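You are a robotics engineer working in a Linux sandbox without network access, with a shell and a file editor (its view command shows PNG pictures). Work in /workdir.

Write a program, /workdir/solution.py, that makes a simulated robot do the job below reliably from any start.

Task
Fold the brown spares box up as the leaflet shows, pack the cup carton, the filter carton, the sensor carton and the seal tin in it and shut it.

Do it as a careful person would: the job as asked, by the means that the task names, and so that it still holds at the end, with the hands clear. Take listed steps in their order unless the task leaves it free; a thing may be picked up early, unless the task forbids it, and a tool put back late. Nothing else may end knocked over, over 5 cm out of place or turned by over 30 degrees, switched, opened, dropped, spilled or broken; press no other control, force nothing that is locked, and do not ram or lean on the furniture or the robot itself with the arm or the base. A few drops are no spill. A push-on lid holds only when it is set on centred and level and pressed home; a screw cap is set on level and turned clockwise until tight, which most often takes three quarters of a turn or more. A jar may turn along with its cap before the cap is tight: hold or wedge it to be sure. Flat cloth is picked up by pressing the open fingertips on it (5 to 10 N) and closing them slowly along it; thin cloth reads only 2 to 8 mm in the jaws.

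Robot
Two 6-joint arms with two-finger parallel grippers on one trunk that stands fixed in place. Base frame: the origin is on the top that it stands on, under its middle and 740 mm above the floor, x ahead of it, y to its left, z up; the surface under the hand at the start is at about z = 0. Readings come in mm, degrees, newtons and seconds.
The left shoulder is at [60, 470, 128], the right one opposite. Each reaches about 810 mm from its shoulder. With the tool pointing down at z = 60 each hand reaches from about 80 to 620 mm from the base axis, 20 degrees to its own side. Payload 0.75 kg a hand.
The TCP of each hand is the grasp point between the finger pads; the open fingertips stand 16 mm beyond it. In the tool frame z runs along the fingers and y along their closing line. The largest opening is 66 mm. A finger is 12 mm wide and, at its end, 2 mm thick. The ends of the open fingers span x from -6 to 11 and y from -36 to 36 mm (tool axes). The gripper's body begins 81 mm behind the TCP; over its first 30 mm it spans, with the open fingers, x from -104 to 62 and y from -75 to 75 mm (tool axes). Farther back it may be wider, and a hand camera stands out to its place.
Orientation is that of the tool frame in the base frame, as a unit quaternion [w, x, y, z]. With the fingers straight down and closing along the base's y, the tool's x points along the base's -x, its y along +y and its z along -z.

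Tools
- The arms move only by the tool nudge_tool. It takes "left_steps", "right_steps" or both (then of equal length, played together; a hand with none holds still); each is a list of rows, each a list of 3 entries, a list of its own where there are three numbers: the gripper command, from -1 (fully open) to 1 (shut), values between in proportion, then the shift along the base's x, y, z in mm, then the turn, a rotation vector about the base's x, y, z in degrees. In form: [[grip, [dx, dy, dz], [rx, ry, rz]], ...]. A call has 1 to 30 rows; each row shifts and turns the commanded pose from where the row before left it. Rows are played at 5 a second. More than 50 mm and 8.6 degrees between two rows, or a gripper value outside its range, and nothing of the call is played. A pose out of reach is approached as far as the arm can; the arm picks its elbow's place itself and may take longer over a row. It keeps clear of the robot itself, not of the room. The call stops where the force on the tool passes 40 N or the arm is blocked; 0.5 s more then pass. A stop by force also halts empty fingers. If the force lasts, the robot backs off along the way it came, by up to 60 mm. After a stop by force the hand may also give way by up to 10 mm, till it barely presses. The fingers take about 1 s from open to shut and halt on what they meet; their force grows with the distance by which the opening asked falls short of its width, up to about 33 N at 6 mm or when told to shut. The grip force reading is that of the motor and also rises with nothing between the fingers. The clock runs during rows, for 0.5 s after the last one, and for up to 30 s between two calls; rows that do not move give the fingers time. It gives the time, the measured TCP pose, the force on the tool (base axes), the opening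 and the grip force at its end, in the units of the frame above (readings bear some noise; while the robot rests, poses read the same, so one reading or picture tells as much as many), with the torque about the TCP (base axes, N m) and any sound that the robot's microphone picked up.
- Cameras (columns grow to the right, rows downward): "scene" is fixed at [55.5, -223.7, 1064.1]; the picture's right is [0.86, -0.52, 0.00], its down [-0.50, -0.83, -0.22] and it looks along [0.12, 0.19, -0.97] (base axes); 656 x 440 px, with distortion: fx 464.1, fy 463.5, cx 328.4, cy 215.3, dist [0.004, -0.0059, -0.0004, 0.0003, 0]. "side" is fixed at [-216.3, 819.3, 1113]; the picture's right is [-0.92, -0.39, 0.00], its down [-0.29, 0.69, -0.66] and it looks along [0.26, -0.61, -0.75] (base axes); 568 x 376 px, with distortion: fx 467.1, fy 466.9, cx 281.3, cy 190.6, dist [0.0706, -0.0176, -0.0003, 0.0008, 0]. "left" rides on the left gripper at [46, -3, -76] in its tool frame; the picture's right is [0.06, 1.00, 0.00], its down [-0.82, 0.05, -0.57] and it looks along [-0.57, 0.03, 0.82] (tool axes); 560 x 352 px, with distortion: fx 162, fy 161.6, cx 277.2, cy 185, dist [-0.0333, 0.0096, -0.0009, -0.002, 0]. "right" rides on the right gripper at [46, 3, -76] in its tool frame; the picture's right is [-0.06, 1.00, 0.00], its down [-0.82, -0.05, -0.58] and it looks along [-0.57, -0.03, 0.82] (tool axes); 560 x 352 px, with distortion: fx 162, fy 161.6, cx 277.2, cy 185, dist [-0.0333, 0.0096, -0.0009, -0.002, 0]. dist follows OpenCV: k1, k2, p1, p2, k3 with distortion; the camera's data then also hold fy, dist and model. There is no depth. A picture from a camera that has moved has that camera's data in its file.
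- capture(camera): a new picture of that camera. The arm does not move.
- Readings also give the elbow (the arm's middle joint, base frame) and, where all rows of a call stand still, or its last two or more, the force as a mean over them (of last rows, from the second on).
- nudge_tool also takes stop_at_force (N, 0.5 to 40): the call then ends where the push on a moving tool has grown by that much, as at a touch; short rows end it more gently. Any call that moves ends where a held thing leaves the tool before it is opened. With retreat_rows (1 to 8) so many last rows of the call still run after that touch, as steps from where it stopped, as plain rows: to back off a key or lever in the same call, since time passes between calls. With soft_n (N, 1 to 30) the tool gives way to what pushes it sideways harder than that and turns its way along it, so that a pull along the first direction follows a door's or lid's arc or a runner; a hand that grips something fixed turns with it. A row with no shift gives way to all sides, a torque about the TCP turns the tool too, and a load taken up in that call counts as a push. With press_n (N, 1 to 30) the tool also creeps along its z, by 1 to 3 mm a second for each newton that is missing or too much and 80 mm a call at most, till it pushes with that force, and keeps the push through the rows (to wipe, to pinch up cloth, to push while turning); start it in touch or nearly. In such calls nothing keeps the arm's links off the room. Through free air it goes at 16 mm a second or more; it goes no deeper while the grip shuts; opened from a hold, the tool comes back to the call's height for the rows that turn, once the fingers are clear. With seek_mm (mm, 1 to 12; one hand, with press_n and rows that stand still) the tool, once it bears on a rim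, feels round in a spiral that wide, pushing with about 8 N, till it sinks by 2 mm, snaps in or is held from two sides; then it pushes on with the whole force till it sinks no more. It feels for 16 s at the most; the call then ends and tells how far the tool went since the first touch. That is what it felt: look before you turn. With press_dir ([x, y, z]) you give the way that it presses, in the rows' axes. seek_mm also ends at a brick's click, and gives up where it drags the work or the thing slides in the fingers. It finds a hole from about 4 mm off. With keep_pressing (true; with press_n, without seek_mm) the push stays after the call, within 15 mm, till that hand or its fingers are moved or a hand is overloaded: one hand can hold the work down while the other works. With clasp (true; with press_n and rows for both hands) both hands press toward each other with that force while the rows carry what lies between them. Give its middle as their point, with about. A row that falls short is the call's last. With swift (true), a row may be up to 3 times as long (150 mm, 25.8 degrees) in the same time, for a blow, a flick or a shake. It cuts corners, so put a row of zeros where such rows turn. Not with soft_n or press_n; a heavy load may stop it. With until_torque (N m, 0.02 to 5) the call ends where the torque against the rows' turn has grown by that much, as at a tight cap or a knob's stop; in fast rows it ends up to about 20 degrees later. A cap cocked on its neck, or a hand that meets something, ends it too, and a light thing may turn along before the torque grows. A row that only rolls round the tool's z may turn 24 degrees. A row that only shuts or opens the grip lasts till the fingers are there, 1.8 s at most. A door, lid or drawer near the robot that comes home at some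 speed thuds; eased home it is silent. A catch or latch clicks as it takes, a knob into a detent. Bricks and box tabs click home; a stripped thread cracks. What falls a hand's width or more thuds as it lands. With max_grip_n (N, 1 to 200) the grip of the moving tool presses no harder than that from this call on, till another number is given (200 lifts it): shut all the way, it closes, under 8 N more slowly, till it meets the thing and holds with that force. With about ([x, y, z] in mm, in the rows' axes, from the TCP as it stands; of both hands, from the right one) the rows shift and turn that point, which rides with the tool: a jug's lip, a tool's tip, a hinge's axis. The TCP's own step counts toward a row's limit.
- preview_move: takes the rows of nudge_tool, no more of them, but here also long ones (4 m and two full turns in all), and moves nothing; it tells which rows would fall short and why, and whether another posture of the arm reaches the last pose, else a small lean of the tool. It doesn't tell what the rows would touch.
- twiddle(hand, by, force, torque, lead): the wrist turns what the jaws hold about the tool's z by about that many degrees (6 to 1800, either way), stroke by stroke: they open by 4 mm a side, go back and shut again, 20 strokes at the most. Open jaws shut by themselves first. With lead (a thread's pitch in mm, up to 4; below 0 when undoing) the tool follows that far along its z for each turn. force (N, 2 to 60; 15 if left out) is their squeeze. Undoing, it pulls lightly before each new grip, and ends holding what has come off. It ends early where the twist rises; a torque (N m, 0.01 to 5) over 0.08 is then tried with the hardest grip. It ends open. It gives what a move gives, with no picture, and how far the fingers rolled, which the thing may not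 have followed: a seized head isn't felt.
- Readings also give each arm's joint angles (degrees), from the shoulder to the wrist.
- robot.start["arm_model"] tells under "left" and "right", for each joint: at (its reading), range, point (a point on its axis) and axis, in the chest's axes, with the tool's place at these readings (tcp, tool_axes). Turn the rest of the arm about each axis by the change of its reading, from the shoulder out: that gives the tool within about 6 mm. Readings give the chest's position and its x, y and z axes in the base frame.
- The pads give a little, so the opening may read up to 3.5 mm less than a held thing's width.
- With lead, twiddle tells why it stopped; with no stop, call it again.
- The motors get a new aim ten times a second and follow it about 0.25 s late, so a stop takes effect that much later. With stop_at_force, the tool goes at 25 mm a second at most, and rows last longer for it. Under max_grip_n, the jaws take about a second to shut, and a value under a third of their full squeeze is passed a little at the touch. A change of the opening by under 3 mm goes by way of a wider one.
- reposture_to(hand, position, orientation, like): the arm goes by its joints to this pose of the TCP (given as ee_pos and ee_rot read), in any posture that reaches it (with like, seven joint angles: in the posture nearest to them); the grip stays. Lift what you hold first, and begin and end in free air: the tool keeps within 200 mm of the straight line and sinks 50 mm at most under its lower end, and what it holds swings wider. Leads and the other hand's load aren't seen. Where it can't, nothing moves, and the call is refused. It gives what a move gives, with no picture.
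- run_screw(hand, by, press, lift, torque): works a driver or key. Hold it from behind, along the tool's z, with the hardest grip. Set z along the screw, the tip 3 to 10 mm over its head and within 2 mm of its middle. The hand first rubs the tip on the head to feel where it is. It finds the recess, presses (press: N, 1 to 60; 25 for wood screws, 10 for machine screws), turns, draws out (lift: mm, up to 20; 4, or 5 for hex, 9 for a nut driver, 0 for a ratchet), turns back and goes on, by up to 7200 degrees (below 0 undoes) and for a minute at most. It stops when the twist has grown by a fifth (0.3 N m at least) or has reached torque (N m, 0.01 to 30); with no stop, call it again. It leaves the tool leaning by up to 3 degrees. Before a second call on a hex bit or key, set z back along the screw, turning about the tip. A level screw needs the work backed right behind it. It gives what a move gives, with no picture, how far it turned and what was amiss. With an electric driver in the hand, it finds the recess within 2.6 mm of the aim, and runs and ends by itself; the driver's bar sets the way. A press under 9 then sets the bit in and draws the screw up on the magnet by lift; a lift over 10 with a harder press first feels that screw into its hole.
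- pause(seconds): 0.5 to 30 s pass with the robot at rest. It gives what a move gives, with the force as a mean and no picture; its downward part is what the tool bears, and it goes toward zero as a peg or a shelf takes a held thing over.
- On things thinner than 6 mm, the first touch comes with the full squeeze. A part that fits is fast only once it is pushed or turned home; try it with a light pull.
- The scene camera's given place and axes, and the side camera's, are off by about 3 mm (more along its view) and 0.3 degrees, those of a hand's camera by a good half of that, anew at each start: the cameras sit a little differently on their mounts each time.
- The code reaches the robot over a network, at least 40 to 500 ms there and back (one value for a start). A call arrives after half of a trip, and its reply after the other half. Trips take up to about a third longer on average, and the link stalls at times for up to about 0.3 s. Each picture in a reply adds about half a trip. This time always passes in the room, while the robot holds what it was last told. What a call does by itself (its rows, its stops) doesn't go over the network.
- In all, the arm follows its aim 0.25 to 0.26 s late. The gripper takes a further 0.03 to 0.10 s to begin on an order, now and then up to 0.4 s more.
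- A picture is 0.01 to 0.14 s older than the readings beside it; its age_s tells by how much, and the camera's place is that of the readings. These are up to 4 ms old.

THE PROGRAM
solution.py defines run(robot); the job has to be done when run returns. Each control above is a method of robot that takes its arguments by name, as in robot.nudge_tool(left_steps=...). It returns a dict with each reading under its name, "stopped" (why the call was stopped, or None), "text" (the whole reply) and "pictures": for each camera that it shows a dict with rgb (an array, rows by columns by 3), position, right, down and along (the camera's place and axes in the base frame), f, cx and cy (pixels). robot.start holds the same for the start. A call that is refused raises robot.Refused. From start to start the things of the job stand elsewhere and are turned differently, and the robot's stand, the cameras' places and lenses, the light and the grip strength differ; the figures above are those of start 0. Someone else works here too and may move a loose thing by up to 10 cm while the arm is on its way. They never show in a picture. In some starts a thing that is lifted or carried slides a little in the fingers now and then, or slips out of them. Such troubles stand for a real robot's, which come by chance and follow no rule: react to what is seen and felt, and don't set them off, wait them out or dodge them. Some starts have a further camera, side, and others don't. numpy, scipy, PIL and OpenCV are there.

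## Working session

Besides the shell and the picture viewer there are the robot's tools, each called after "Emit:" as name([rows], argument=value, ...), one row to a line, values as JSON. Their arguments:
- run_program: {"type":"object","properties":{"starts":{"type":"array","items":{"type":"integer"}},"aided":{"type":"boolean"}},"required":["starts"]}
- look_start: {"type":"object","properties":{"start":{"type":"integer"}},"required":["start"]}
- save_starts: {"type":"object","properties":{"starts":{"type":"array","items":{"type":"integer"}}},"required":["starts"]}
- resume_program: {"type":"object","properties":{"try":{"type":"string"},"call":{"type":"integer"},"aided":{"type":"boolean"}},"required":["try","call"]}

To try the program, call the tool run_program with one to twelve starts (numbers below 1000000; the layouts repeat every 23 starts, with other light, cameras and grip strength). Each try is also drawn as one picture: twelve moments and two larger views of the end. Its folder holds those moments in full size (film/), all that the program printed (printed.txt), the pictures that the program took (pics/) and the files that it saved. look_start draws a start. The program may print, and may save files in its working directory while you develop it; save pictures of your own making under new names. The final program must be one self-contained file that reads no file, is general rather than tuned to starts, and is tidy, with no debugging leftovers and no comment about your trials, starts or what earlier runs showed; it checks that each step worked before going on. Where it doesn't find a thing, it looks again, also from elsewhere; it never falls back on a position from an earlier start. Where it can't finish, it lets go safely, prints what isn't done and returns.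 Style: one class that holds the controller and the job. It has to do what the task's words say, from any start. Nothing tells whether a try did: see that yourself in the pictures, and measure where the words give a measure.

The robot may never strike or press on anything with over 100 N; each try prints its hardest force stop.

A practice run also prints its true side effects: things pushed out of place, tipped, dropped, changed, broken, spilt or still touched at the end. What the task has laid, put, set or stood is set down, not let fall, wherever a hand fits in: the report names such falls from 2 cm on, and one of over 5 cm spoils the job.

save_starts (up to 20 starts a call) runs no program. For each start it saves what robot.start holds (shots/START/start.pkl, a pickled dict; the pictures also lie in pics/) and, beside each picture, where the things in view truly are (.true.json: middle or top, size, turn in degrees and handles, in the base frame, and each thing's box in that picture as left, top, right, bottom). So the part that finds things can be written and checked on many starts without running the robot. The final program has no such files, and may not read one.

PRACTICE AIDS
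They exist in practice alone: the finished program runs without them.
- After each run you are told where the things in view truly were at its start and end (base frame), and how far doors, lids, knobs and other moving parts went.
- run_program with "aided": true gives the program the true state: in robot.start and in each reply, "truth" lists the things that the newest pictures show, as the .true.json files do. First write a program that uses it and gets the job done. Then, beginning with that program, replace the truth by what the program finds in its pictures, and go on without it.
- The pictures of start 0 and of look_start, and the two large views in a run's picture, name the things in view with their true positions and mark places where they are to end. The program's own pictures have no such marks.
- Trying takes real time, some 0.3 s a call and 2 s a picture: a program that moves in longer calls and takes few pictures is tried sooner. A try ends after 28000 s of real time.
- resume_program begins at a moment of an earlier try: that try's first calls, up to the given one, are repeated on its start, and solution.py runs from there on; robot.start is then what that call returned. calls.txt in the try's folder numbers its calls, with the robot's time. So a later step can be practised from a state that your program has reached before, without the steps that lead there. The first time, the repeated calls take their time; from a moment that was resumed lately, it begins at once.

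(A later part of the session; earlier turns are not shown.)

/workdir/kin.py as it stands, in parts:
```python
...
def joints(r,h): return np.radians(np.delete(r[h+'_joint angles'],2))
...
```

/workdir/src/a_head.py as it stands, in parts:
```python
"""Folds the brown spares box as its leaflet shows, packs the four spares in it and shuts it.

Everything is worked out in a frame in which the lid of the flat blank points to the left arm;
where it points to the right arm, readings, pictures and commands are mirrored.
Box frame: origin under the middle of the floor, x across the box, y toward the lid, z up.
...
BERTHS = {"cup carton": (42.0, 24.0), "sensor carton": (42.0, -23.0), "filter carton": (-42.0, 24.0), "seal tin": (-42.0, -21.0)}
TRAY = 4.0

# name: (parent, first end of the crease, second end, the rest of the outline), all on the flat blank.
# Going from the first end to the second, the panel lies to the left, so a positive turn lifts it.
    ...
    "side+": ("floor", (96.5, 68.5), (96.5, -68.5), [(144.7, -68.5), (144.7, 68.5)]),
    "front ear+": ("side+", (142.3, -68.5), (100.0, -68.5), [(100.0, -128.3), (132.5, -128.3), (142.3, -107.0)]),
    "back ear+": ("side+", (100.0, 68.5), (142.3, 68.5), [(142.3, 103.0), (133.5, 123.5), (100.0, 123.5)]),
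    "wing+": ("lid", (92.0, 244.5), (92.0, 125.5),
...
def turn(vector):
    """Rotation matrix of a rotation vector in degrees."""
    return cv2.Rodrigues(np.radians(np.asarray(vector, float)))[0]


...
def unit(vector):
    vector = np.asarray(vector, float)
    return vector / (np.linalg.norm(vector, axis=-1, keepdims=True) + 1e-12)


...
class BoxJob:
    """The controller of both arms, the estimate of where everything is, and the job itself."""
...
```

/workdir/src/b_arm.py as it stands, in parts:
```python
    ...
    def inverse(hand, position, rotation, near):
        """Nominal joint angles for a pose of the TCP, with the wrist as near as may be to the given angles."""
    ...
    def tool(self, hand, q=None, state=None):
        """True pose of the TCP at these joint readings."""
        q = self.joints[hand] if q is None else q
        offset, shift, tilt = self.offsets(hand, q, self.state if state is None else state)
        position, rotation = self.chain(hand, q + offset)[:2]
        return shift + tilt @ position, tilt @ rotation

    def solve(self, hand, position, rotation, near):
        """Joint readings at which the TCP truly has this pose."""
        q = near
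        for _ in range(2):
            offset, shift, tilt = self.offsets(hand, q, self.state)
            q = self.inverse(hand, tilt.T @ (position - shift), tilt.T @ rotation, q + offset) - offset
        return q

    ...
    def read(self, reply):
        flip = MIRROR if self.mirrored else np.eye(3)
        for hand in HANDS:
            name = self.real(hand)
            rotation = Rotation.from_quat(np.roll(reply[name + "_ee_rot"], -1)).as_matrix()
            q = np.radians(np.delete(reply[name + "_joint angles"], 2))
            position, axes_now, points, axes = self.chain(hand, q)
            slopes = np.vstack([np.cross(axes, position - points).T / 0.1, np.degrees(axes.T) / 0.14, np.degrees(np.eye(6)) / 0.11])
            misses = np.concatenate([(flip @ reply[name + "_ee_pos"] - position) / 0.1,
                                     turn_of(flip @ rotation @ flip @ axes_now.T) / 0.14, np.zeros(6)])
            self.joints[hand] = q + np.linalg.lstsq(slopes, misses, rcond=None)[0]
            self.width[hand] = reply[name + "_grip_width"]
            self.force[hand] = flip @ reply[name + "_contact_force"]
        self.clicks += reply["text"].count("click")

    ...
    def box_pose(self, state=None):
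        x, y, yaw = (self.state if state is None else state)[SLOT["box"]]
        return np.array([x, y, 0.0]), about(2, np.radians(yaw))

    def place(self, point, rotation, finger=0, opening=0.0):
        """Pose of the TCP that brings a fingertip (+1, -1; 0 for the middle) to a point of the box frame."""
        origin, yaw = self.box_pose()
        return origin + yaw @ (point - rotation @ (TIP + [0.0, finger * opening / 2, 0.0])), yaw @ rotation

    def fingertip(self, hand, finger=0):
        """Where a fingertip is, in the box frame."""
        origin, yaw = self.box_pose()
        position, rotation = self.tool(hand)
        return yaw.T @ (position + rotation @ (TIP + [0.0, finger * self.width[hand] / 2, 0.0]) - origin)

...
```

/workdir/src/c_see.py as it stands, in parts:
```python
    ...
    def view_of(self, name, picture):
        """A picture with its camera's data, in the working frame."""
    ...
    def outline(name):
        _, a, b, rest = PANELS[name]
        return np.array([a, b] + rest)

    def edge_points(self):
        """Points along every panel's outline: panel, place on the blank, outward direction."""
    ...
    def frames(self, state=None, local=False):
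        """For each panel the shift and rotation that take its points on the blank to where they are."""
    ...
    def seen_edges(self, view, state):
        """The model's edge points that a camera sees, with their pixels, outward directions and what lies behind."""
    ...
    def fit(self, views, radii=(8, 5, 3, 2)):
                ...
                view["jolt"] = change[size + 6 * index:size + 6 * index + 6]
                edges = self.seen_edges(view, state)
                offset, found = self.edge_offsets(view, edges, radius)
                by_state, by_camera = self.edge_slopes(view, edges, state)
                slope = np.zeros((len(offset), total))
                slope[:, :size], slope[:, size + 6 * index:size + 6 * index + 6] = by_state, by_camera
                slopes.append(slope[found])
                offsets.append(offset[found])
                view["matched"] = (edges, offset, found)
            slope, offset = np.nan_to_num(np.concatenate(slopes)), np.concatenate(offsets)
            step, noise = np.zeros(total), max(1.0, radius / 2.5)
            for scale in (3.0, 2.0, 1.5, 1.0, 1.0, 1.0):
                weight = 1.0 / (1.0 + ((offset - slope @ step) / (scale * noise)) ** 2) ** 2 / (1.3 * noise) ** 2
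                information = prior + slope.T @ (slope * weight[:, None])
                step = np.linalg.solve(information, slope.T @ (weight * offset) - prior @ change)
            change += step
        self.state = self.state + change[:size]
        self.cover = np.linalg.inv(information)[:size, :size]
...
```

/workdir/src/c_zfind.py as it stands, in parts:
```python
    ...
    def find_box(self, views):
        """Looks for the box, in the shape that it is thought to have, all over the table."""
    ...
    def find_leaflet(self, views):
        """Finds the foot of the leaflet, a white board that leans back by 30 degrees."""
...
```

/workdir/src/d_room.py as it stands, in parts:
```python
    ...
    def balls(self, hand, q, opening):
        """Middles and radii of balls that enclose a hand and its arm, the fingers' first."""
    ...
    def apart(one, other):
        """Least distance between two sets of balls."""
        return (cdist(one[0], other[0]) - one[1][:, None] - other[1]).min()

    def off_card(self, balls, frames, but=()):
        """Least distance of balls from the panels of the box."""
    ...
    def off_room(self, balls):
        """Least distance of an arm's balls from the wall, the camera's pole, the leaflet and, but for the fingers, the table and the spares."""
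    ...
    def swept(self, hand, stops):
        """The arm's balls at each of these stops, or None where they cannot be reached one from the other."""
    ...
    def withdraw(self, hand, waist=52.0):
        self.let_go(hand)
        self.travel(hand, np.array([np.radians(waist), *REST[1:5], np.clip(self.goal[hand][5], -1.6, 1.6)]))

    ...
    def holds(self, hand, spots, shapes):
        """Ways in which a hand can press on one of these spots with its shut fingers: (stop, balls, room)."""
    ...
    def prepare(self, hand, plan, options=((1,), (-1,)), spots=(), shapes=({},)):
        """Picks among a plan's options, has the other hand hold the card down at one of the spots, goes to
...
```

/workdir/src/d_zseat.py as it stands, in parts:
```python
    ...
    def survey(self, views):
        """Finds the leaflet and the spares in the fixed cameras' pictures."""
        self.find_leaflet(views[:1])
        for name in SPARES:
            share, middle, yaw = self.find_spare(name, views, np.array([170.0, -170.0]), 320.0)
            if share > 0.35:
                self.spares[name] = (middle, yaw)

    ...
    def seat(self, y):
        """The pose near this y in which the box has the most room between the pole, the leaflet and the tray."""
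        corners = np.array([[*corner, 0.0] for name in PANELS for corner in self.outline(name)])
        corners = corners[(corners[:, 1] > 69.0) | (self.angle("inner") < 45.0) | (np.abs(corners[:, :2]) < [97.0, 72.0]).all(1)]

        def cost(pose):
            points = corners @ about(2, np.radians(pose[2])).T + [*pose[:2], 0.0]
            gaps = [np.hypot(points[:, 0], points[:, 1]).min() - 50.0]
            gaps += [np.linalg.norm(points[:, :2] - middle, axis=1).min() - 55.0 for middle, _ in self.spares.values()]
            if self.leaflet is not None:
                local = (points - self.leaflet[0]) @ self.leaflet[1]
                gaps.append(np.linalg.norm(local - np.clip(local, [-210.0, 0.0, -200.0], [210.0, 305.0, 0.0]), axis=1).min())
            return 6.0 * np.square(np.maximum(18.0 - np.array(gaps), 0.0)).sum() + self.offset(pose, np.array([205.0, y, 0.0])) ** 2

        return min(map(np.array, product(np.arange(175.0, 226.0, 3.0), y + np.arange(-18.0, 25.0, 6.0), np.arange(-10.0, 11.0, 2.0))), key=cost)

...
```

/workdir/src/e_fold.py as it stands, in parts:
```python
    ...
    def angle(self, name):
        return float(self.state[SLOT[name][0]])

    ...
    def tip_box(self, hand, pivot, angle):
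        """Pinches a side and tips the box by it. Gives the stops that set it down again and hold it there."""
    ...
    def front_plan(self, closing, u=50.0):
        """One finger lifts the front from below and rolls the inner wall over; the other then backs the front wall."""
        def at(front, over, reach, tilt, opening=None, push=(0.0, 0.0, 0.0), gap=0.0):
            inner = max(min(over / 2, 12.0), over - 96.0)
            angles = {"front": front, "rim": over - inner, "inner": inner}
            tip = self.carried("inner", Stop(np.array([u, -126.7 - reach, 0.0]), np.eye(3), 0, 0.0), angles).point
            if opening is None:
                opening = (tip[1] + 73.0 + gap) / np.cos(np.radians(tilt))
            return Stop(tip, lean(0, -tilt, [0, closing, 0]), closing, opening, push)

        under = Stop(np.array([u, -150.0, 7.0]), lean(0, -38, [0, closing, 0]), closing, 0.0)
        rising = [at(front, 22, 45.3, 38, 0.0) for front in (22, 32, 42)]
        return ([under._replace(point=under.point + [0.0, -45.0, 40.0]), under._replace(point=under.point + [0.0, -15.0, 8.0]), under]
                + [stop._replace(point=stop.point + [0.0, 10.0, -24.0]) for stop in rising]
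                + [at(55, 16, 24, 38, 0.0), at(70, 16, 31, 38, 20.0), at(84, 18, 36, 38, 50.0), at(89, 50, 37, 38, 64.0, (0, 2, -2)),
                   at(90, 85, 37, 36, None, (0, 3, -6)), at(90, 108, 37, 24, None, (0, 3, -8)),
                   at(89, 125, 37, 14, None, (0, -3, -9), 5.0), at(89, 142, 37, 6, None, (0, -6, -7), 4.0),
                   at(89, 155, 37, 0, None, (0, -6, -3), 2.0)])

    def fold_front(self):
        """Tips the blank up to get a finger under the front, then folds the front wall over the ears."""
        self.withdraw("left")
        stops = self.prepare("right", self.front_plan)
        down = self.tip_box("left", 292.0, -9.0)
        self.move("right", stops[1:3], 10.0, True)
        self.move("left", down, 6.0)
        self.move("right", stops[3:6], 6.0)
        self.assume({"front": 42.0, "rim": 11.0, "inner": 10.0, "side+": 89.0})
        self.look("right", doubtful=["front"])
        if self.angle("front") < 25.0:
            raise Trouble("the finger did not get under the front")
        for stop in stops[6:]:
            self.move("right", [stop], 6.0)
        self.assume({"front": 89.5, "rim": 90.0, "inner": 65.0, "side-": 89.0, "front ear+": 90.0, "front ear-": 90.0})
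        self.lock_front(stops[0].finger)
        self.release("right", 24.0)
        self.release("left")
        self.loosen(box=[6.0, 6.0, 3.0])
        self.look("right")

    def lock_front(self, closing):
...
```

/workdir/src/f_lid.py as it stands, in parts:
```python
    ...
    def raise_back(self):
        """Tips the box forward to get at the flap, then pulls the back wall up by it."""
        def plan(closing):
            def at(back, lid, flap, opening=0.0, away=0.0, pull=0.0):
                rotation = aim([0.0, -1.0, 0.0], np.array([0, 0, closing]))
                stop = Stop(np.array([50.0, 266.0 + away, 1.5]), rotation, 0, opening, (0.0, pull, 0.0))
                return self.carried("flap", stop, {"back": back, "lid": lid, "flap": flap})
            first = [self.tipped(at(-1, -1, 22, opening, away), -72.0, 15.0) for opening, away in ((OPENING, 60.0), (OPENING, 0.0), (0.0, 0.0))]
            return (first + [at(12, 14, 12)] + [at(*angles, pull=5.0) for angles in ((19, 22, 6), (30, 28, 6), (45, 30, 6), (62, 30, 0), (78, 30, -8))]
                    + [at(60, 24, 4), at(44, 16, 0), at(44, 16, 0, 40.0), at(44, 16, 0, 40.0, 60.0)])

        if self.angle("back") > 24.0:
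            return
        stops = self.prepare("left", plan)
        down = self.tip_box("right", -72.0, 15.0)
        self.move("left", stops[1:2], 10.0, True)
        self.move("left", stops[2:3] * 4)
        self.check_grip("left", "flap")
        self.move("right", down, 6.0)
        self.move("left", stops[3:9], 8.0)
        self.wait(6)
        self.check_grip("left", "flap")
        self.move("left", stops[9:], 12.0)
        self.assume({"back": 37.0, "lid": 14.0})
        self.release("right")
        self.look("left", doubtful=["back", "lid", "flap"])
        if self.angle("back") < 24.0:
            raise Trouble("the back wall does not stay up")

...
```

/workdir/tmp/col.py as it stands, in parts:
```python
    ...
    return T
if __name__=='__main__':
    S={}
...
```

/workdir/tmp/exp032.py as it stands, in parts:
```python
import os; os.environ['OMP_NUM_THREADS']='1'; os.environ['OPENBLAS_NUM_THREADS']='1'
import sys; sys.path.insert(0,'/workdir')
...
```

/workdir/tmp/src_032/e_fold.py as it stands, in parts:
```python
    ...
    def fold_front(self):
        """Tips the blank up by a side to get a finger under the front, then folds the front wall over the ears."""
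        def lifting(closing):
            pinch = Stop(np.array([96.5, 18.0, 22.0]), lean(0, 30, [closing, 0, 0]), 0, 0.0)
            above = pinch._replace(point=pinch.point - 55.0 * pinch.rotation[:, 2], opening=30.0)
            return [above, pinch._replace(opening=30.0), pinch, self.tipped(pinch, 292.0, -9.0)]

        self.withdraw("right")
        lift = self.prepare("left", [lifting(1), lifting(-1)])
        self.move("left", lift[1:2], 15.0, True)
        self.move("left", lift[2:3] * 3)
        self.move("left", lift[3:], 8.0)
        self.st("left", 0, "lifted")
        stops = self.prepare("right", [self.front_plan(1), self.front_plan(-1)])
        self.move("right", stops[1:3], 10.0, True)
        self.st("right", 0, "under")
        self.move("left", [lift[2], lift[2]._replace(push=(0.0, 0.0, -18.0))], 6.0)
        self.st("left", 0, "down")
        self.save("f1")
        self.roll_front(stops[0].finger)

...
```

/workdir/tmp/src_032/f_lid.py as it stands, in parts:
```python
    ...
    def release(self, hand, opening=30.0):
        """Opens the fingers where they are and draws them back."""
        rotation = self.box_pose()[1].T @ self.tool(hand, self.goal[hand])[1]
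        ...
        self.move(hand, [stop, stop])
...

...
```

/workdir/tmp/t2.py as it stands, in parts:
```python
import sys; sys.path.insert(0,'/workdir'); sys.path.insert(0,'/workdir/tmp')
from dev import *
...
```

```bash
cd /workdir; cp dev.py tmp/dev_old.py; cp mock.py tmp/mock_old.py
cat > dev.py <<'EOF'
import pickle, numpy as np, time, sys, glob, os, cv2, copy, traceback
from PIL import Image
np.set_printoptions(precision=1,suppress=True,linewidth=200)
def source(parts=None):
    return ''.join(open(f).read() for f in sorted(glob.glob('/workdir/src/*.py')))
G={'__name__':'dev'}
SRC=source()
exec(compile(SRC,'<job>','exec'),G); globals().update({k:v for k,v in G.items() if not k.startswith('__') and k!='run'})
import linecache; linecache.cache['<job>']=(len(SRC),None,SRC.splitlines(True),'<job>')
TN={'front':'front wall','rim':'wall top','inner':'inner wall','back':'back wall','lid':'lid','flap':'lid flap'}
for s,n in (('+','right'),('-','left')): TN.update({'side'+s:n+' side','front ear'+s:n+' front ear','back ear'+s:n+' back ear','wing'+s:n+' lid wing'})
def where():
    f=sys._getframe(); out=[]
    while f:
        if f.f_code.co_filename=='<job>' and f.f_code.co_name not in ('run','attempt','play','<listcomp>'): out.append((f.f_code.co_name,f.f_lineno-f.f_code.co_firstlineno))
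        f=f.f_back
    return out[::-1]
def packed(r):
    r=dict(r); r['pictures']={n:{**p,'rgb':cv2.imencode('.png',np.ascontiguousarray(p['rgb']),[cv2.IMWRITE_PNG_COMPRESSION,1])[1]} for n,p in r.get('pictures',{}).items()}; return r
def unpacked(r):
    r=dict(r); r['pictures']={n:{**p,'rgb':cv2.imdecode(p['rgb'],1) if p['rgb'].ndim<3 else p['rgb']} for n,p in r.get('pictures',{}).items()}; return r
class Rec:
    def __init__(s,robot):
        s.robot=robot; s.start=robot.start; s.Refused=robot.Refused; s.f=open('log.pkl','wb'); s.n=0; s.last=robot.start; s.job=None; s.time=robot.start.get('time_s',0)
        s.keep=getattr(robot,'mock',0) is not True
        pickle.dump(('start',{},packed(robot.start),None,[]),s.f)
    def __getattr__(s,n):
        def f(**k):
            r=getattr(s.robot,n)(**k); s.n+=1; s.last=r
            if 'time_s' in r: s.time=r['time_s']
            if r.get('stopped') and s.job: s.job.log('STOP',r['stopped'][:110],where()[:3])
            if s.keep: pickle.dump((n,k,packed(r),s.job.snap() if s.job else None,where()),s.f); s.f.flush()
            return r
        return f
def readlog(d):
    out=[]
    with open(d+'/log.pkl','rb') as f:
        while True:
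            try: out.append(pickle.load(f))
            except (EOFError,pickle.UnpicklingError): return out
def truth_of(r,mirrored=False):
    T={t['name']:t for t in r.get('truth',[])}; out={}
    for k,n in TN.items():
        if mirrored: k=k.translate(str.maketrans('+-','-+'))
        if 'brown spares box '+n in T: out[k]=T['brown spares box '+n]['now']
    if 'brown spares box' in T:
        b=T['brown spares box']; out['box']=[b['centre'][0],b['centre'][1],b['yaw'],b['tilt'],b['centre'][2]]
        if mirrored: out['box'][1]*=-1; out['box'][2]=(360-b['yaw'])%360-180
    return out
def short(k): return k.replace('front ear','fe').replace('back ear','be').replace('side','s').replace('wing','w')
class Dev(BoxJob):
    def __init__(s,robot,record=True):
        s.out=open('out.txt','a') if record else sys.stdout
        super().__init__(Rec(robot) if record else robot)
        s.first=0; s.last_step=99
        if record: s.robot.job=s; open('src.txt','w').write(SRC)
    def log(s,*a): print(f'[{getattr(s.robot,"n",0)}]',*a,file=s.out,flush=True)
    def snap(s): return {k:v for k,v in s.__dict__.items() if k not in ('robot','out','edges','first','last_step') and not callable(v)}
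    def truth(s): return truth_of(s.robot.last,s.mirrored)
    def errors(s):
        t=s.truth(); b=t.pop('box',None)
        return (f"dbox {s.state[SLOT['box']]-b[:3]} " if b else '')+' '.join(f'{short(k)} {s.angle(k):.0f}/{v:.0f}' for k,v in t.items() if abs(v-s.angle(k))>3.5)
    def steps(s): return list(super().steps())[s.first:s.last_step]
    def attempt(s,step,arguments,creases):
        i=[x[1:3] for x in BoxJob.steps(s)].index((step,arguments),getattr(s,'index',-1)+1 if step==s.seat_box else 0)
        pickle.dump((s.robot.n,s.snap()),open(f'ck_{i}.pkl','wb')); s.index=i
        s.log('STEP',i,step.__name__,*arguments,'t',round(s.robot.time),'box',s.state[SLOT['box']])
        super().attempt(step,arguments,creases)
        t=s.truth()
        if creases and t: s.log('  done',' '.join(f'{short(k)} {s.angle(k):.0f}/{t.get(k,np.nan):.0f}' for k in creases))
    def look(s,*hands,doubtful=()):
        before={h:s.fingertip(h) for h in hands}; t0=time.process_time(); moved=super().look(*hands,doubtful=doubtful)
        s.log('  look',*[f'{h[0]} {s.fingertip(h)-before[h]}' for h in hands],f'moved {moved:.0f} cpu {time.process_time()-t0:.1f}',s.errors())
        return moved
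    def resume(s,run,step,last=99):
        n,d=pickle.load(open(glob.glob(f'/workdir/runs/{run}*/ck_{step}.pkl')[0],'rb')); s.__dict__.update(d); s.robot.n=n; s.first=step; s.last_step=last; s.index=step-1
        open('first.txt','w').write(str(n)); s.begin=lambda:None; return s
    def load(s,run,call):
        e=entry(run,call); s.__dict__.update(e[3]); s.robot.n=call; open('first.txt','w').write(str(call))
        if 'time_s' in e[2]: s.read(e[2])
        return s
    def run(s):
        try: super().run()
        except Exception: s.log(traceback.format_exc()); raise
        s.log('END t',round(s.robot.time),s.errors())
    def st(s,h,f=0,tag=''):
        t=s.truth(); b=t.pop('box',None); o=s.__dict__.setdefault('_told',{})
        ch=' '.join(f"{short(k)}={v:.0f}" for k,v in t.items() if abs(v-o.get(k,0))>1.4); o.update({k:v for k,v in t.items() if abs(v-o.get(k,0))>1.4})
        s.log(tag,h[0],'tip',s.fingertip(h,f),'F',s.force[h].round(),'w',s.width[h],'box',b and [int(x) for x in b[:4]],ch)
    def draw(s,view,state=None):
        im=view['rgb'].clip(0,255).astype(np.uint8).copy()
        e=s.seen_edges(view,s.state if state is None else state)
        for p,b in zip(e['pixels'],e['behind']):
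            if b>.99: im[int(round(p[1])),int(round(p[0]))]=(0,0,255)
        return im
def grid(ims,cols,path,scale=1):
    h=max(i.shape[0] for i in ims); w=max(i.shape[1] for i in ims)
    o=np.zeros(((len(ims)+cols-1)//cols*h,cols*w,3),np.uint8)
    for k,i in enumerate(ims): o[k//cols*h:k//cols*h+i.shape[0],k%cols*w:k%cols*w+i.shape[1]]=i
    if scale!=1: o=cv2.resize(o,None,fx=scale,fy=scale,interpolation=cv2.INTER_CUBIC if scale>1 else cv2.INTER_AREA)
    Image.fromarray(o).save(path)
class Fake:
    def __init__(s,start): s.start=start; s.last=start; s.n=0
def shot(n): return pickle.load(open(f'/workdir/shots/{n}/start.pkl','rb'))
def lastrun(k=1): return sorted(glob.glob('/workdir/runs/*'))[-k]
def rundir(run): return sorted(glob.glob(f'/workdir/runs/{run}*'))[0]
Z=np.zeros(3); A=np.array
def hull_points(opening):
    secs=[(16,-2.6,9.4,0,2),(8,-6,11.5,0,4.5),(0,-9,14,.5,7.5),(-20,-17,17,2,16),(-40,-28,27,4,26),(-75,-28,27,5,27)]
    P=[]
    for z in np.arange(16,-76,-4.):
        c=[np.interp(-z,[-s[0] for s in secs],[s[k] for s in secs]) for k in range(1,5)]
        for x in np.linspace(c[0],c[1],5):
            for y in (c[2],(c[2]+c[3])/2,c[3]): P+=[(x,opening/2+y,z),(x,-opening/2-y,z)]
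    n=len(P)
    for lo,hi in (((-40,-75,-105),(35,75,-75)),((40,-12,-95),(62,12,-73)),((-120,-25,-148),(-40,25,-100)),((-38,-38,-230),(38,38,-105))):
        P+=[(x,y,z) for x in np.linspace(lo[0],hi[0],6) for y in np.linspace(lo[1],hi[1],11) for z in np.linspace(lo[2],hi[2],4)]
    return np.array(P),n
def panel_gaps(j,pts,state=None):
    out={}
    for name,(sh,R) in j.frames(state,local=True).items():
        l=(pts-sh)@R; c=j.outline(name); s=np.roll(c,-1,0)-c; n=unit(np.stack([s[:,1],-s[:,0]],1))
        d=np.maximum(((l[:,None,:2]-c)*n).sum(2).max(1),0); e=np.maximum(np.abs(l[:,2]-1.5)-1.5,0); out[name]=np.hypot(d,e)
    return out
def first_of(d): return int(open(d+'/first.txt').read()) if os.path.exists(d+'/first.txt') else 0
def entry(run,call):
    d=rundir(run); e=readlog(d)[call-first_of(d)]; return e[:2]+(unpacked(e[2]),)+e[3:]
def job_at(e,start=None):
    """a controller as it was just after the call of this log entry"""
    j=Dev.__new__(Dev); j.out=sys.stdout; j.robot=Fake(e[2]); j.edges=j.edge_points(); j.__dict__.update(copy.deepcopy(e[3]))
    if 'left_ee_pos' in e[2]: j.read(e[2])
    return j
EOF
cat > mock.py <<'EOF'
"""kinematic dry run of the whole job: python3 mock.py START [START...]"""
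import os; os.environ['OMP_NUM_THREADS']='1'; os.environ['OPENBLAS_NUM_THREADS']='1'
import sys,copy,runpy; sys.path.insert(0,'/workdir')
from dev import *
class Mock:
    class Refused(Exception): pass
    mock=True
    def __init__(s,start):
        s.start=start; s.r=copy.copy(start); s.pics=start['pictures']; s.t=0; s.n=0; s.r['text']=''; s.r['stopped']=None
        s.p={h:np.array(start[h+'_ee_pos']) for h in HANDS}; s.R={h:Rotation.from_quat(np.roll(start[h+'_ee_rot'],-1)).as_matrix() for h in HANDS}
        s.q={h:np.radians(np.delete(start[h+'_joint angles'],2)) for h in HANDS}
    def out(s):
        for h in HANDS:
            s.q[h]=BoxJob.inverse(h,s.p[h],s.R[h],s.q[h])
            s.r[h+'_ee_pos']=s.p[h].tolist(); s.r[h+'_ee_rot']=np.roll(Rotation.from_matrix(s.R[h]).as_quat(),1).tolist(); s.r[h+'_joint angles']=np.insert(np.degrees(s.q[h]),2,0).tolist()
        s.n+=1; s.r['time_s']=round(s.t,1); s.r['pictures']={}; return copy.copy(s.r)
    def nudge_tool(s,**k):
        for h in HANDS:
            rows=k.get(h+'_steps',[])
            assert len(rows)<=30
            for g,d,r in rows:
                assert np.linalg.norm(d)<=50 and np.linalg.norm(r)<=8.6 and abs(g)<=1,(g,d,r)
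                s.p[h]=s.p[h]+d; s.R[h]=turn(r)@s.R[h]; s.q[h]=BoxJob.inverse(h,s.p[h],s.R[h],s.q[h]); s.r[h+'_grip_width']=33*(1-g)
        s.t+=.7+.2*max(len(k.get(h+'_steps',[])) for h in HANDS); return s.out()
    def reposture_to(s,hand,position,orientation,like):
        s.p[hand]=np.array(position); s.R[hand]=Rotation.from_quat(np.roll(orientation,-1)).as_matrix(); s.q[hand]=np.radians(np.delete(like,2)); s.t+=3; return s.out()
    def pause(s,seconds): s.t+=seconds; return s.out()
    def capture(s,camera):
        s.t+=.4; return {'pictures':{camera:s.pics[camera]},'text':'','stopped':None}
class MockJob(Dev):
    def friction(s,hand,q,way): return np.zeros(6)
    def yielding(s,hand,q,push): return np.zeros(6)
    def look(s,*h,doubtful=()): return 0.
    def check_grip(s,*a): pass
    def spot_spare(s,name): return True
    def fit(s,*a): pass
    def mismatch(s,v): return 0.
    def read(s,r): super().read(r); s.clicks+=1
    def attempt(s,step,arguments,creases):
        s.log('STEP',step.__name__,*arguments,'t',round(s.robot.time),'box',s.state[SLOT['box']])
        try: step(*arguments)
        except Trouble as t: s.log('TROUBLE',step.__name__,t,traceback.extract_tb(t.__traceback__)[1].line[:80]); raise
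    def play(s,tracks,free=False,again=4,**k):
        n=max(len(t) for t in tracks.values()); worst=1e9; room=1e9
        for i in range(n):
            c=[(tracks[h][min(i,len(tracks[h])-1)][:2] if h in tracks else (s.goal.get(h,s.joints[h]),s.grip[h])) for h in HANDS]
            b=s.balls('left',*c[0]),s.balls('right',*c[1]); worst=min(worst,s.apart(*b)); room=min(room,*[s.off_room(x) for x,h in zip(b,HANDS) if h in tracks])
        if worst<3 or room<3: s.log('CLOSE arms',round(worst),'room',round(room),list(tracks),where()[:3])
        o,Y=s.box_pose()
        for h,t in tracks.items():
            bad={}
            for q,op,_ in t[::-2]:
                P,n=hull_points(op); P=P[P[:,2]<-24]; p,R=s.tool(h,q); W=p+P@R.T
                g=panel_gaps(s,(W-o)@Y); g['table']=W[:,2]
                for name,d in g.items():
                    if d.min()<2 and d.min()<bad.get(name,(9,))[0]: bad[name]=(round(d.min()),P[d.argmin()].round().astype(int).tolist())
            if bad: s.log('CARD',h,bad,where()[:3])
        return super().play(tracks,free,again,**k)
    def choose(s,hand,plans,spots,shapes):
        try: return super().choose(hand,plans,spots,shapes)
        except Trouble:
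            H=s.holds(OTHER[hand],spots,shapes) if spots else [(None,s.balls(OTHER[hand],s.joints[OTHER[hand]],s.width[OTHER[hand]]),99)]
            for i,plan in list(plans.items())[:8]:
                w=s.swept(hand,plan)
                if not w:
                    q=UPRIGHT; Q=[]
                    for st in plan: q=s.solve(hand,*s.place(*st[:4]),q); Q.append(np.degrees(q))
                    s.log('plan',i,'unreachable',np.min(Q,0).round(),np.max(Q,0).round())
                else:
                    b=tuple(map(np.concatenate,zip(*w))); s.log('plan',i,'room',[round(s.off_room(x)) for x in w],'card',round(s.off_card(w[0],s.frames())),'apart',max([round(min(r,s.apart(b,hb))) for _,hb,r in H],default=None))
            raise
if __name__=='__main__':
    for n in sys.argv[1:]:
        d=f'/workdir/tmp/mock/{n}'; os.makedirs(d,exist_ok=True); os.chdir(d); open('out.txt','w')
        t0=time.time(); m=Mock(shot(int(n))); MockJob(m).run(); print(n,'calls',m.n,'time',round(m.t),'cpu',round(time.time()-t0),flush=True)
EOF
rm -rf tmp/mock; python3 mock.py 10; cut -c1-200 tmp/mock/10/out.txt
```

```text
Stopped, because the left hand has no room for its work. Not done: raise the back wall; square the back wall; fold a wing in; fold a wing in; fold the flap; pack the cup carton; pack the sensor carton; pack the filter carton; pack the seal tin; shut the lid.
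10 calls 117 time 334 cpu 15
[6] STEP calibrate left t 11 box [215.  87.   1.]
[13] STEP calibrate right t 24 box [215.  87.   1.]
[20] STEP seat_box t 41 box [215.  87.   1.]
[20] STEP fold_side + t 41 box [215.  87.   1.]
[20] choose left 11.0 (1,) [  0. -40.]
[31] choose left 20.0 (1, 25.0) None
[36] STEP fold_side - t 88 box [215.  87.   1.]
[36] choose left 11.0 (1,) None
[43] choose left 25.0 (1, 45.0) None
[48] STEP fold_ear back + t 125 box [215.  87.   1.]
[48] choose left 26.0 (-1, 0.0) None
[55] STEP fold_ear back - t 149 box [215.  87.   1.]
[55] choose left 26.0 (1, 0.0) None
[62] STEP fold_ear front + t 174 box [215.  87.   1.]
[62] choose right 22.0 (1, 0.0) [ 5. 20.]
[75] STEP fold_ear front - t 215 box [215.  87.   1.]
[75] choose right 16.0 (-1, 0.4) [-5. 20.]
[89] STEP fold_front t 260 box [215.  87.   1.]
[92] choose right 9.0 (1,) None
[93] choose left 25.0 (1,) None
[103] CARD right {'inner': (0, [-21, -43, -28])} [('fold_front', 13), ('move', 4)]
[104] CARD right {'inner': (0, [-21, -48, -28])} [('fold_front', 13), ('move', 4)]
[105] CARD right {'inner': (0, [-26, -50, -36])} [('fold_front', 13), ('move', 4)]
[108] CLOSE arms 2 room 76 ['right'] [('fold_front', 13), ('move', 4)]
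[109] CLOSE arms 3 room 76 ['right'] [('fold_front', 15), ('lock_front', 4), ('move', 4)]
[113] CLOSE arms -29 room 86 ['right'] [('fold_front', 16), ('release', 4), ('move', 4)]
[114] CLOSE arms -29 room 50 ['left'] [('fold_front', 17), ('release', 3), ('move', 4)]
[115] CLOSE arms -15 room 57 ['left'] [('fold_front', 17), ('release', 4), ('move', 4)]
[116] STEP seat_box t 315 box [215.  87.   1.]
[117] choose right 26.0 (1,) None
[123] STEP raise_back t 328 box [205.  25.   0.]
[123] choose left -14.0 (-1,) None
[123] plan (1,) unreachable [ -10.  -24.   58.   -4.   54. -152.] [ 67.  26. 151.  67. 105. 170.]
[123] plan (-1,) room [115, 81, 81, 78, 103, 126, 153, 166, 159, 163, 130, 130, 154] card 94 apart -14
[123] TROUBLE raise_back the left hand has no room for its work stops = self.prepare("left", plan)
[125] END t 334 
```

```bash
cd /workdir; python3 - <<'EOF'
import re
def sub(f,a,b):
    s=open(f).read(); assert s.count(a)==1,(f,a,s.count(a)); open(f,'w').write(s.replace(a,b))
sub('src/e_fold.py','''        self.release("right", 24.0)
        self.release("left")
''','''        self.release("left")
        self.withdraw("left")
        self.release("right", 24.0)
''')
sub('src/f_lid.py','''        stops = self.prepare("left", plan)
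        down = self.tip_box("right"''','''        self.withdraw("right")
        stops = self.prepare("left", plan)
        down = self.tip_box("right"''')
sub('src/c_see.py','''                view["matched"] = (edges, offset, found)
''','')
EOF
cat > ed.py <<'EOF'
def sub(f,a,b,n=1):
    f='/workdir/src/'+[x for x in __import__('os').listdir('/workdir/src') if x.startswith(f)][0] if not f.endswith('.py') else f
    s=open(f).read(); assert s.count(a)==n,(f,a,s.count(a)); open(f,'w').write(s.replace(a,b))
EOF
python3 mock.py 10; cut -c1-200 tmp/mock/10/out.txt | tail -n +20
```

```text
Stopped, because the left hand has no room for its work. Not done: fold a wing in; fold a wing in; fold the flap; pack the cup carton; pack the sensor carton; pack the filter carton; pack the seal tin; shut the lid.
10 calls 146 time 430 cpu 16
[93] choose left 25.0 (1,) None
[103] CARD right {'inner': (0, [-21, -43, -28])} [('fold_front', 13), ('move', 4)]
[104] CARD right {'inner': (0, [-21, -48, -28])} [('fold_front', 13), ('move', 4)]
[105] CARD right {'inner': (0, [-26, -50, -36])} [('fold_front', 13), ('move', 4)]
[108] CLOSE arms 2 room 76 ['right'] [('fold_front', 13), ('move', 4)]
[109] CLOSE arms 3 room 76 ['right'] [('fold_front', 15), ('lock_front', 4), ('move', 4)]
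[117] STEP seat_box t 318 box [215.  87.   1.]
[118] choose right 26.0 (1,) None
[124] STEP raise_back t 328 box [205.  25.   0.]
[125] choose left 26.0 (-1,) None
[126] choose right 26.0 (-1,) None
[139] STEP square_back t 377 box [205.  25.   0.]
[139] choose left 7.0 (1,) [ 30. -20.]
[142] CARD right {'rim': (0, [-28, -26, -40]), 'inner': (0, [-28, -26, -40])} [('square_back', 1), ('prepare', 6), ('hold', 5)]
[145] CARD left {'lid': (0, [-21, -35, -28]), 'flap': (0, [-72, -25, -132]), 'wing-': (1, [-88, -25, -100])} [('square_back', 3), ('move', 4)]
[147] CARD left {'flap': (0, [-40, 75, -85]), 'lid': (0, [-28, 55, -72])} [('square_back', 5), ('move', 4)]
[148] STEP fold_wing + t 413 box [205.  25.   0.]
[148] choose left -25.0 (-1, 28) [-30.   0.]
[148] plan (1, 28) unreachable [  23.   -9.   91.  -18.   45. -172.] [ 61.  15. 122.  40.  91. 177.]
[148] plan (1, 36) unreachable [  22.   -7.   83.  -29.   51. -173.] [ 66.  21. 121.  40. 100. 178.]
[148] plan (1, 45) unreachable [  23.   -4.   73.  -39.   58. -173.] [ 72.  29. 119.  42. 109. 179.]
[148] plan (-1, 28) room [-25, -22, -22, 8, 54, 79, 111, 138, 148, 150, 144, 112, 112, 134] card 40 apart 29
[148] plan (-1, 36) room [-32, -32, -32, -7, 41, 73, 109, 142, 149, 134, 145, 110, 110, 131] card 38 apart 24
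[148] plan (-1, 45) room [-32, -32, -32, -21, 28, 66, 106, 142, 148, 119, 145, 107, 107, 127] card 35 apart 20
[148] TROUBLE fold_wing the left hand has no room for its work self.twist("left", name, self.prepare("left", twisting, list(product((1, -1), (2
[150] CARD right {'rim': (0, [-28, -26, -40]), 'inner': (0, [-28, -26, -40])} [('back_off', 3), ('let_go', 5), ('move', 4)]
[154] END t 430 
```

```bash
cd /workdir; cat > tmp/t2.py <<'EOF'
import sys; sys.path.insert(0,'/workdir')
from dev import *
from tmp.col import things
for n in range(23):
    st=shot(n); j=Dev(Fake(st),False); pictures=st['pictures']
    share,pose=j.find_box([j.view_of(name,pictures[name]) for name in j.fixed]); j.mirrored=bool(np.cos(np.radians(pose[2]))<0); j.read(st)
    v=[j.view_of(name,pictures[name]) for name in j.fixed]; share,pose=j.find_box(v); j.find_leaflet(v[:1]); j.survey(v)
    L=j.leaflet; ends=[(L[0]+L[1][:,0]*k)[:2].round() for k in (-210,210)]
    print(n,int(j.mirrored),len(j.fixed),pose,'leaflet',ends,'spares',[m.round() for m,_ in j.spares.values()])
EOF
python3 tmp/t2.py | sed 's/array//g; s/\.,/,/g; s/\.\]/]/g; s/  */ /g'
```

```text
0 0 2 [162. 137. 18] leaflet [([384, 283]), ([ 398, -137])] spares [([ 90, -316]), ([ 172, -340]), ([ 112, -231]), ([ 196, -253])]
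1 0 2 [163. 87. 0] leaflet [([319, 250]), ([ 442, -152])] spares [([ 127, -290]), ([ 127, -204]), ([ 42, -294]), ([ 39, -206])]
2 1 2 [178. 132. -36] leaflet [([-114, -48]), ([-78, 371])] spares [([ 264, -378]), ([ 180, -359]), ([ 280, -291]), ([ 192, -270])]
3 0 2 [187. 132. 27] leaflet [([356, 294]), ([ 443, -116])] spares [([ 125, -294]), ([ 177, -225]), ([ 54, -243])]
4 0 2 [178. 67. 37] leaflet [([379, 246]), ([ 365, -174])] spares [([ 274, -329]), ([ 188, -333]), ([ 279, -417]), ([ 192, -422])]
5 1 2 [168. 130. 20] leaflet [([-117, -97]), ([-87, 322])] spares [([ 248, -334]), ([ 163, -335]), ([ 248, -247]), ([ 161, -247])]
6 0 2 [150. 105. 0] leaflet [([354, 354]), ([397, -64])] spares [([ 161, -294]), ([ 82, -327]), ([ 50, -247])]
7 1 2 [189. 123. -29] leaflet [([ -80, -106]), ([-59, 314])] spares [([ 53, -315]), ([ 13, -240]), ([ 133, -274])]
8 0 2 [228. 98. -9] leaflet [([401, 304]), ([ 393, -115])] spares [([ 173, -275]), ([ 257, -271]), ([ 173, -189]), ([ 259, -187])]
9 0 2 [187. 85. 11] leaflet [([323, 303]), ([ 438, -100])] spares [([ 199, -303]), ([ 281, -279]), ([ 174, -221]), ([ 258, -196])]
10 0 2 [215. 87. 1] leaflet [([375, 294]), ([ 412, -124])] spares [([ 230, -294]), ([ 288, -231]), ([ 169, -234]), ([ 227, -170])]
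11 0 2 [190. 148. -1] leaflet [([348, 321]), ([384, -98])] spares [([ 69, -308]), ([ 144, -267]), ([ 26, -231]), ([ 103, -189])]
12 0 2 [200. 102. -9] leaflet [([412, 373]), ([353, -43])] spares [([ 192, -344]), ([ 272, -314]), ([ 161, -263]), ([ 243, -232])]
13 0 2 [168. 60. 8] leaflet [([442, 349]), ([333, -57])] spares [([ 160, -271]), ([ 245, -282]), ([ 171, -184]), ([ 257, -196])]
14 0 2 [190. 77. -10] leaflet [([350, 330]), ([459, -76])] spares [([ 192, -256]), ([ 177, -173]), ([ 105, -273]), ([ 89, -186])]
15 1 2 [172. 142. 34] leaflet [([-100, -71]), ([-92, 349])] spares [([ 270, -187]), ([ 242, -278]), ([ 183, -173])]
16 0 2 [210. 62. 4] leaflet [([400, 282]), ([ 400, -138])] spares [([ 157, -248]), ([ 193, -325]), ([ 236, -210]), ([ 273, -290])]
17 0 2 [202. 58. -3] leaflet [([343, 367]), ([401, -48])] spares [([ 182, -291]), ([ 265, -310]), ([ 201, -206]), ([ 288, -227])]
18 0 2 [180. 117. 17] leaflet [([417, 340]), ([351, -74])] spares [([ 260, -280]), ([ 250, -202]), ([ 184, -299]), ([ 162, -206])]
19 1 2 [145. 147. -15] leaflet [([-78, -46]), ([-78, 374])] spares [([ 130, -315]), ([ 70, -252]), ([ 191, -252]), ([ 127, -191])]
20 0 2 [140. 145. -3] leaflet [([444, 370]), ([379, -45])] spares [([ 266, -288]), ([ 265, -203]), ([ 179, -289]), ([ 179, -203])]
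21 0 2 [208. 77. -1] leaflet [([352, 333]), ([447, -76])] spares [([ 279, -245]), ([ 233, -173]), ([ 205, -292]), ([ 159, -220])]
22 0 2 [175. 100. -21] leaflet [([375, 324]), ([412, -94])] spares [([ 140, -199]), ([ 173, -277]), ([ 220, -165]), ([ 254, -245])]
```

```bash
cd /workdir; cat >> mock.py <<'EOF'
EOF
python3 - <<'EOF'
s=open('mock.py').read()
s=s.replace("""'card',round(s.off_card(w[0],s.frames())),'apart'""","""'why',s.why(b),'card',round(s.off_card(w[0],s.frames())),'apart'""")
s=s.replace("""    def choose(s,hand""","""    def why(s,b):
        i=int(np.argmin([s.off_room((np.repeat(b[0][k:k+1],12,0),np.repeat(b[1][k:k+1],12))) if k%34>9 else 999 for k in range(len(b[1]))])); return i%34,b[0][i].round().tolist(),b[1][i]
    def choose(s,hand""")
open('mock.py','w').write(s)
EOF
python3 mock.py 10; cut -c1-200 tmp/mock/10/out.txt | grep plan; python3 -c "
from dev import *
print(2*len(FINGER)+len(PALM)+10)"; grep -n "def fold_wing" -A12 tmp/src_032/f_lid.py | cut -c1-200
```

```text
Stopped, because the left hand has no room for its work. Not done: fold a wing in; fold a wing in; fold the flap; pack the cup carton; pack the sensor carton; pack the filter carton; pack the seal tin; shut the lid.
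10 calls 146 time 430 cpu 21
[148] plan (1, 28) unreachable [  23.   -9.   91.  -18.   45. -172.] [ 61.  15. 122.  40.  91. 177.]
[148] plan (1, 36) unreachable [  22.   -7.   83.  -29.   51. -173.] [ 66.  21. 121.  40. 100. 178.]
[148] plan (1, 45) unreachable [  23.   -4.   73.  -39.   58. -173.] [ 72.  29. 119.  42. 109. 179.]
[148] plan (-1, 28) room [-25, -22, -22, 8, 54, 79, 111, 138, 148, 150, 144, 112, 112, 134] why (20, [499.0, 247.0, 221.0], np.float64(32.0)) card 40 apart 29
[148] plan (-1, 36) room [-32, -32, -32, -7, 41, 73, 109, 142, 149, 134, 145, 110, 110, 131] why (20, [515.0, 234.0, 199.0], np.float64(32.0)) card 38 apart 24
[148] plan (-1, 45) room [-32, -32, -32, -21, 28, 66, 106, 142, 148, 119, 145, 107, 107, 127] why (20, [528.0, 217.0, 172.0], np.float64(32.0)) card 35 apart 20
34
```

```bash
cd /workdir; grep -h "choose" runs/028*/out.txt runs/029*/out.txt runs/030*/out.txt runs/031*/out.txt | cut -c1-150; python3 - <<'EOF'
from dev import *
st=shot(10)
for j in st['arm_model']['left']['joints'] if isinstance(st['arm_model']['left'],dict) and 'joints' in st['arm_model']['left'] else []: print(j['range'],end=' ')
EOF
```

```text
(no output)
```

```bash
cd /workdir; python3 - <<'EOF'
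from dev import *
st=shot(10)
m=st['arm_model']['left']; print(type(m), list(m.keys()) if isinstance(m,dict) else len(m))
print([ (j.get('range')) for j in (m['joints'] if 'joints' in m else m.values()) if isinstance(j,dict)])
for run in ('029','030','031'):
    d=rundir(run); L=readlog(d); f=first_of(d); o=[]
    for i,e in enumerate(L):
        if 'left_joint angles' in e[2] and e[0]=='nudge_tool' and 'left_steps' in e[1]: o.append((i+f,int(e[2]['left_joint angles'][6]),int(e[2]['left_grip_width'])))
    print(run,o)
EOF
```

```text
<class 'dict'> ['at', 'range', 'point', 'axis', 'slides', 'tcp', 'tool_axes']
[]
029 [(196, -39, 65), (198, -43, 65), (200, -43, 3), (202, -41, 2), (203, -11, 1), (204, 28, 1), (205, 52, 1), (206, 61, 1), (207, 64, 2), (209, 26, 40), (214, 26, 40), (218, -61, 60), (221, -61, 60), (222, -61, 60), (223, -53, 60), (224, -42, 60), (225, -30, 59), (226, -19, 59), (228, -61, 60), (229, -61, 60), (235, 8, 45), (238, 7, 45), (239, 7, 2), (240, -1, 2), (241, -11, 2), (242, -21, 2), (243, -32, 2), (244, -42, 2), (245, -53, 2), (246, -64, 2), (248, -30, 22), (249, -138, 62), (252, -141, 62), (253, -141, 48), (254, -145, 44), (255, -148, 38), (256, -152, 33), (257, -156, 27), (258, -161, 21), (259, -164, 15), (260, -169, 10)]
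030 [(249, -138, 62), (252, -141, 62), (253, -141, 48), (254, -144, 43), (255, -148, 39), (256, -152, 32), (257, -156, 26), (258, -160, 24), (259, -161, 21), (260, -161, 21), (261, -165, 15), (262, -169, 9), (264, -148, 50), (265, -47, 44), (268, -45, 44), (269, -45, 2), (270, -38, 1), (271, -31, 2), (272, -24, 2), (273, -18, 2), (274, -13, 2), (275, -6, 2), (276, 0, 2), (278, -19, 21), (279, 121, 63), (282, 150, 63), (283, 151, 49), (284, 149, 44), (285, 149, 39), (286, 149, 33), (287, 151, 26), (288, 151, 20), (289, 152, 14), (290, 153, 7), (292, 135, 51), (293, 90, 51), (299, -33, 50), (300, -50, 50), (303, -47, 50), (304, -46, 1), (305, -64, 2), (306, -76, 2), (307, -86, 2), (308, -95, 2), (309, -100, 2), (310, -106, 2), (311, -111, 2), (313, -96, 24), (314, -90, 24), (321, -45, 60), (322, -53, 60), (325, -56, 60), (326, -56, 60), (327, -47, 59), (328, -36, 60), (329, -24, 59), (330, -13, 59), (331, -8, 58), (332, -8, 53), (333, -9, 49), (334, -7, 45)]
031 [(265, -26, 44), (268, -24, 44), (269, -23, 2), (270, -20, 2), (271, -17, 2), (272, -13, 2), (273, -8, 2), (274, -3, 2), (275, 1, 2), (276, 4, 2), (278, -9, 22), (279, -49, 59), (282, -30, 59), (283, -28, 42), (284, -31, 39), (285, -30, 33), (286, -29, 29), (287, -29, 22), (288, -28, 22), (289, -27, 20), (290, -27, 19), (291, -26, 14), (292, -26, 8), (294, -44, 49), (295, -43, 49), (301, -44, 49), (304, -39, 49), (305, -40, 2), (306, -62, 2), (307, -75, 2), (308, -85, 2), (309, -94, 2), (310, -100, 2), (311, -105, 2), (312, -111, 2), (314, -96, 24), (315, -90, 24), (322, -44, 60), (323, -53, 60), (326, -57, 60), (327, -57, 60), (328, -46, 60), (329, -35, 60), (330, -23, 60), (331, -12, 60), (332, -6, 58), (333, -6, 53), (334, -7, 50), (335, -5, 46), (351, 11, 47)]
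```

```bash
cd /workdir; python3 - <<'EOF'
from ed import sub
sub('d_zseat','''        corners = corners[(corners[:, 1] > 69.0) | (self.angle("inner") < 45.0) | (np.abs(corners[:, :2]) < [97.0, 72.0]).all(1)]
''','''        if self.angle("inner") > 45.0:
            corners = np.vstack([corners[(corners[:, 1] > 69.0) | (np.abs(corners[:, :2]) < [97.0, 72.0]).all(1)], ELBOW_ROOM])
''')
sub('d_zseat','np.arange(175.0, 226.0, 3.0), y + np.arange(-18.0, 25.0, 6.0), np.arange(-10.0, 11.0, 2.0)','np.arange(175.0, 226.0, 3.0), y + np.arange(-18.0, 25.0, 6.0), np.arange(-10.0, 21.0, 2.0)')
sub('a_head','TRAY = 4.0\n','TRAY = 4.0\nELBOW_ROOM = (325.0, 222.0, 210.0)\n')
from dev import *
print(shot(10)['arm_model']['left']['range'])
EOF
cat > mockall.sh <<'EOF'
cd /workdir; (python3 mock.py 0 2 4 6 8 10 12 14 16 18 20 22 > tmp/m0.txt &  python3 mock.py 1 3 5 7 9 11 13 15 17 19 21 > tmp/m1.txt; wait); cat tmp/m0.txt tmp/m1.txt | cut -c1-120 | grep -v ^Stopped | tr '\n' ';'; echo; grep TROUBLE tmp/mock/*/out.txt | cut -c10-170
EOF
python3 mock.py 10; cut -c1-200 tmp/mock/10/out.txt | tail -n +26
```

```text
[[-175.0, 175.0], [-104.0, 70.0], [0.0, 0.0], [2.0, 178.0], [-175.0, 175.0], [-105.0, 126.0], [-175.0, 175.0]]
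Stopped, because the left hand has no room for its work. Not done: square the back wall; fold a wing in; fold a wing in; fold the flap; pack the cup carton; pack the sensor carton; pack the filter carton; pack the seal tin; shut the lid.
10 calls 135 time 385 cpu 18
[117] STEP seat_box t 318 box [215.  87.   1.]
[118] choose right 26.0 (1,) None
[124] STEP raise_back t 328 box [190.  25.   8.]
[125] choose left 26.0 (-1,) None
[126] choose right 26.0 (-1,) None
[139] STEP square_back t 377 box [190.  25.   8.]
[139] choose left -inf None None
[139] plan (1,) unreachable [ 39. -19. 144. -84. -38. -70.] [ 66.  -7. 173. -41. -12. -18.]
[139] plan (-1,) unreachable [ 36. -18. 143.  95.  13. -68.] [ 64.  -7. 172. 136.  39. -17.]
[139] TROUBLE square_back the left hand has no room for its work stops = self.prepare("left", self.back_plan, spots=[(u, -20.0) for u in (-30.0, 
[143] END t 385 
```

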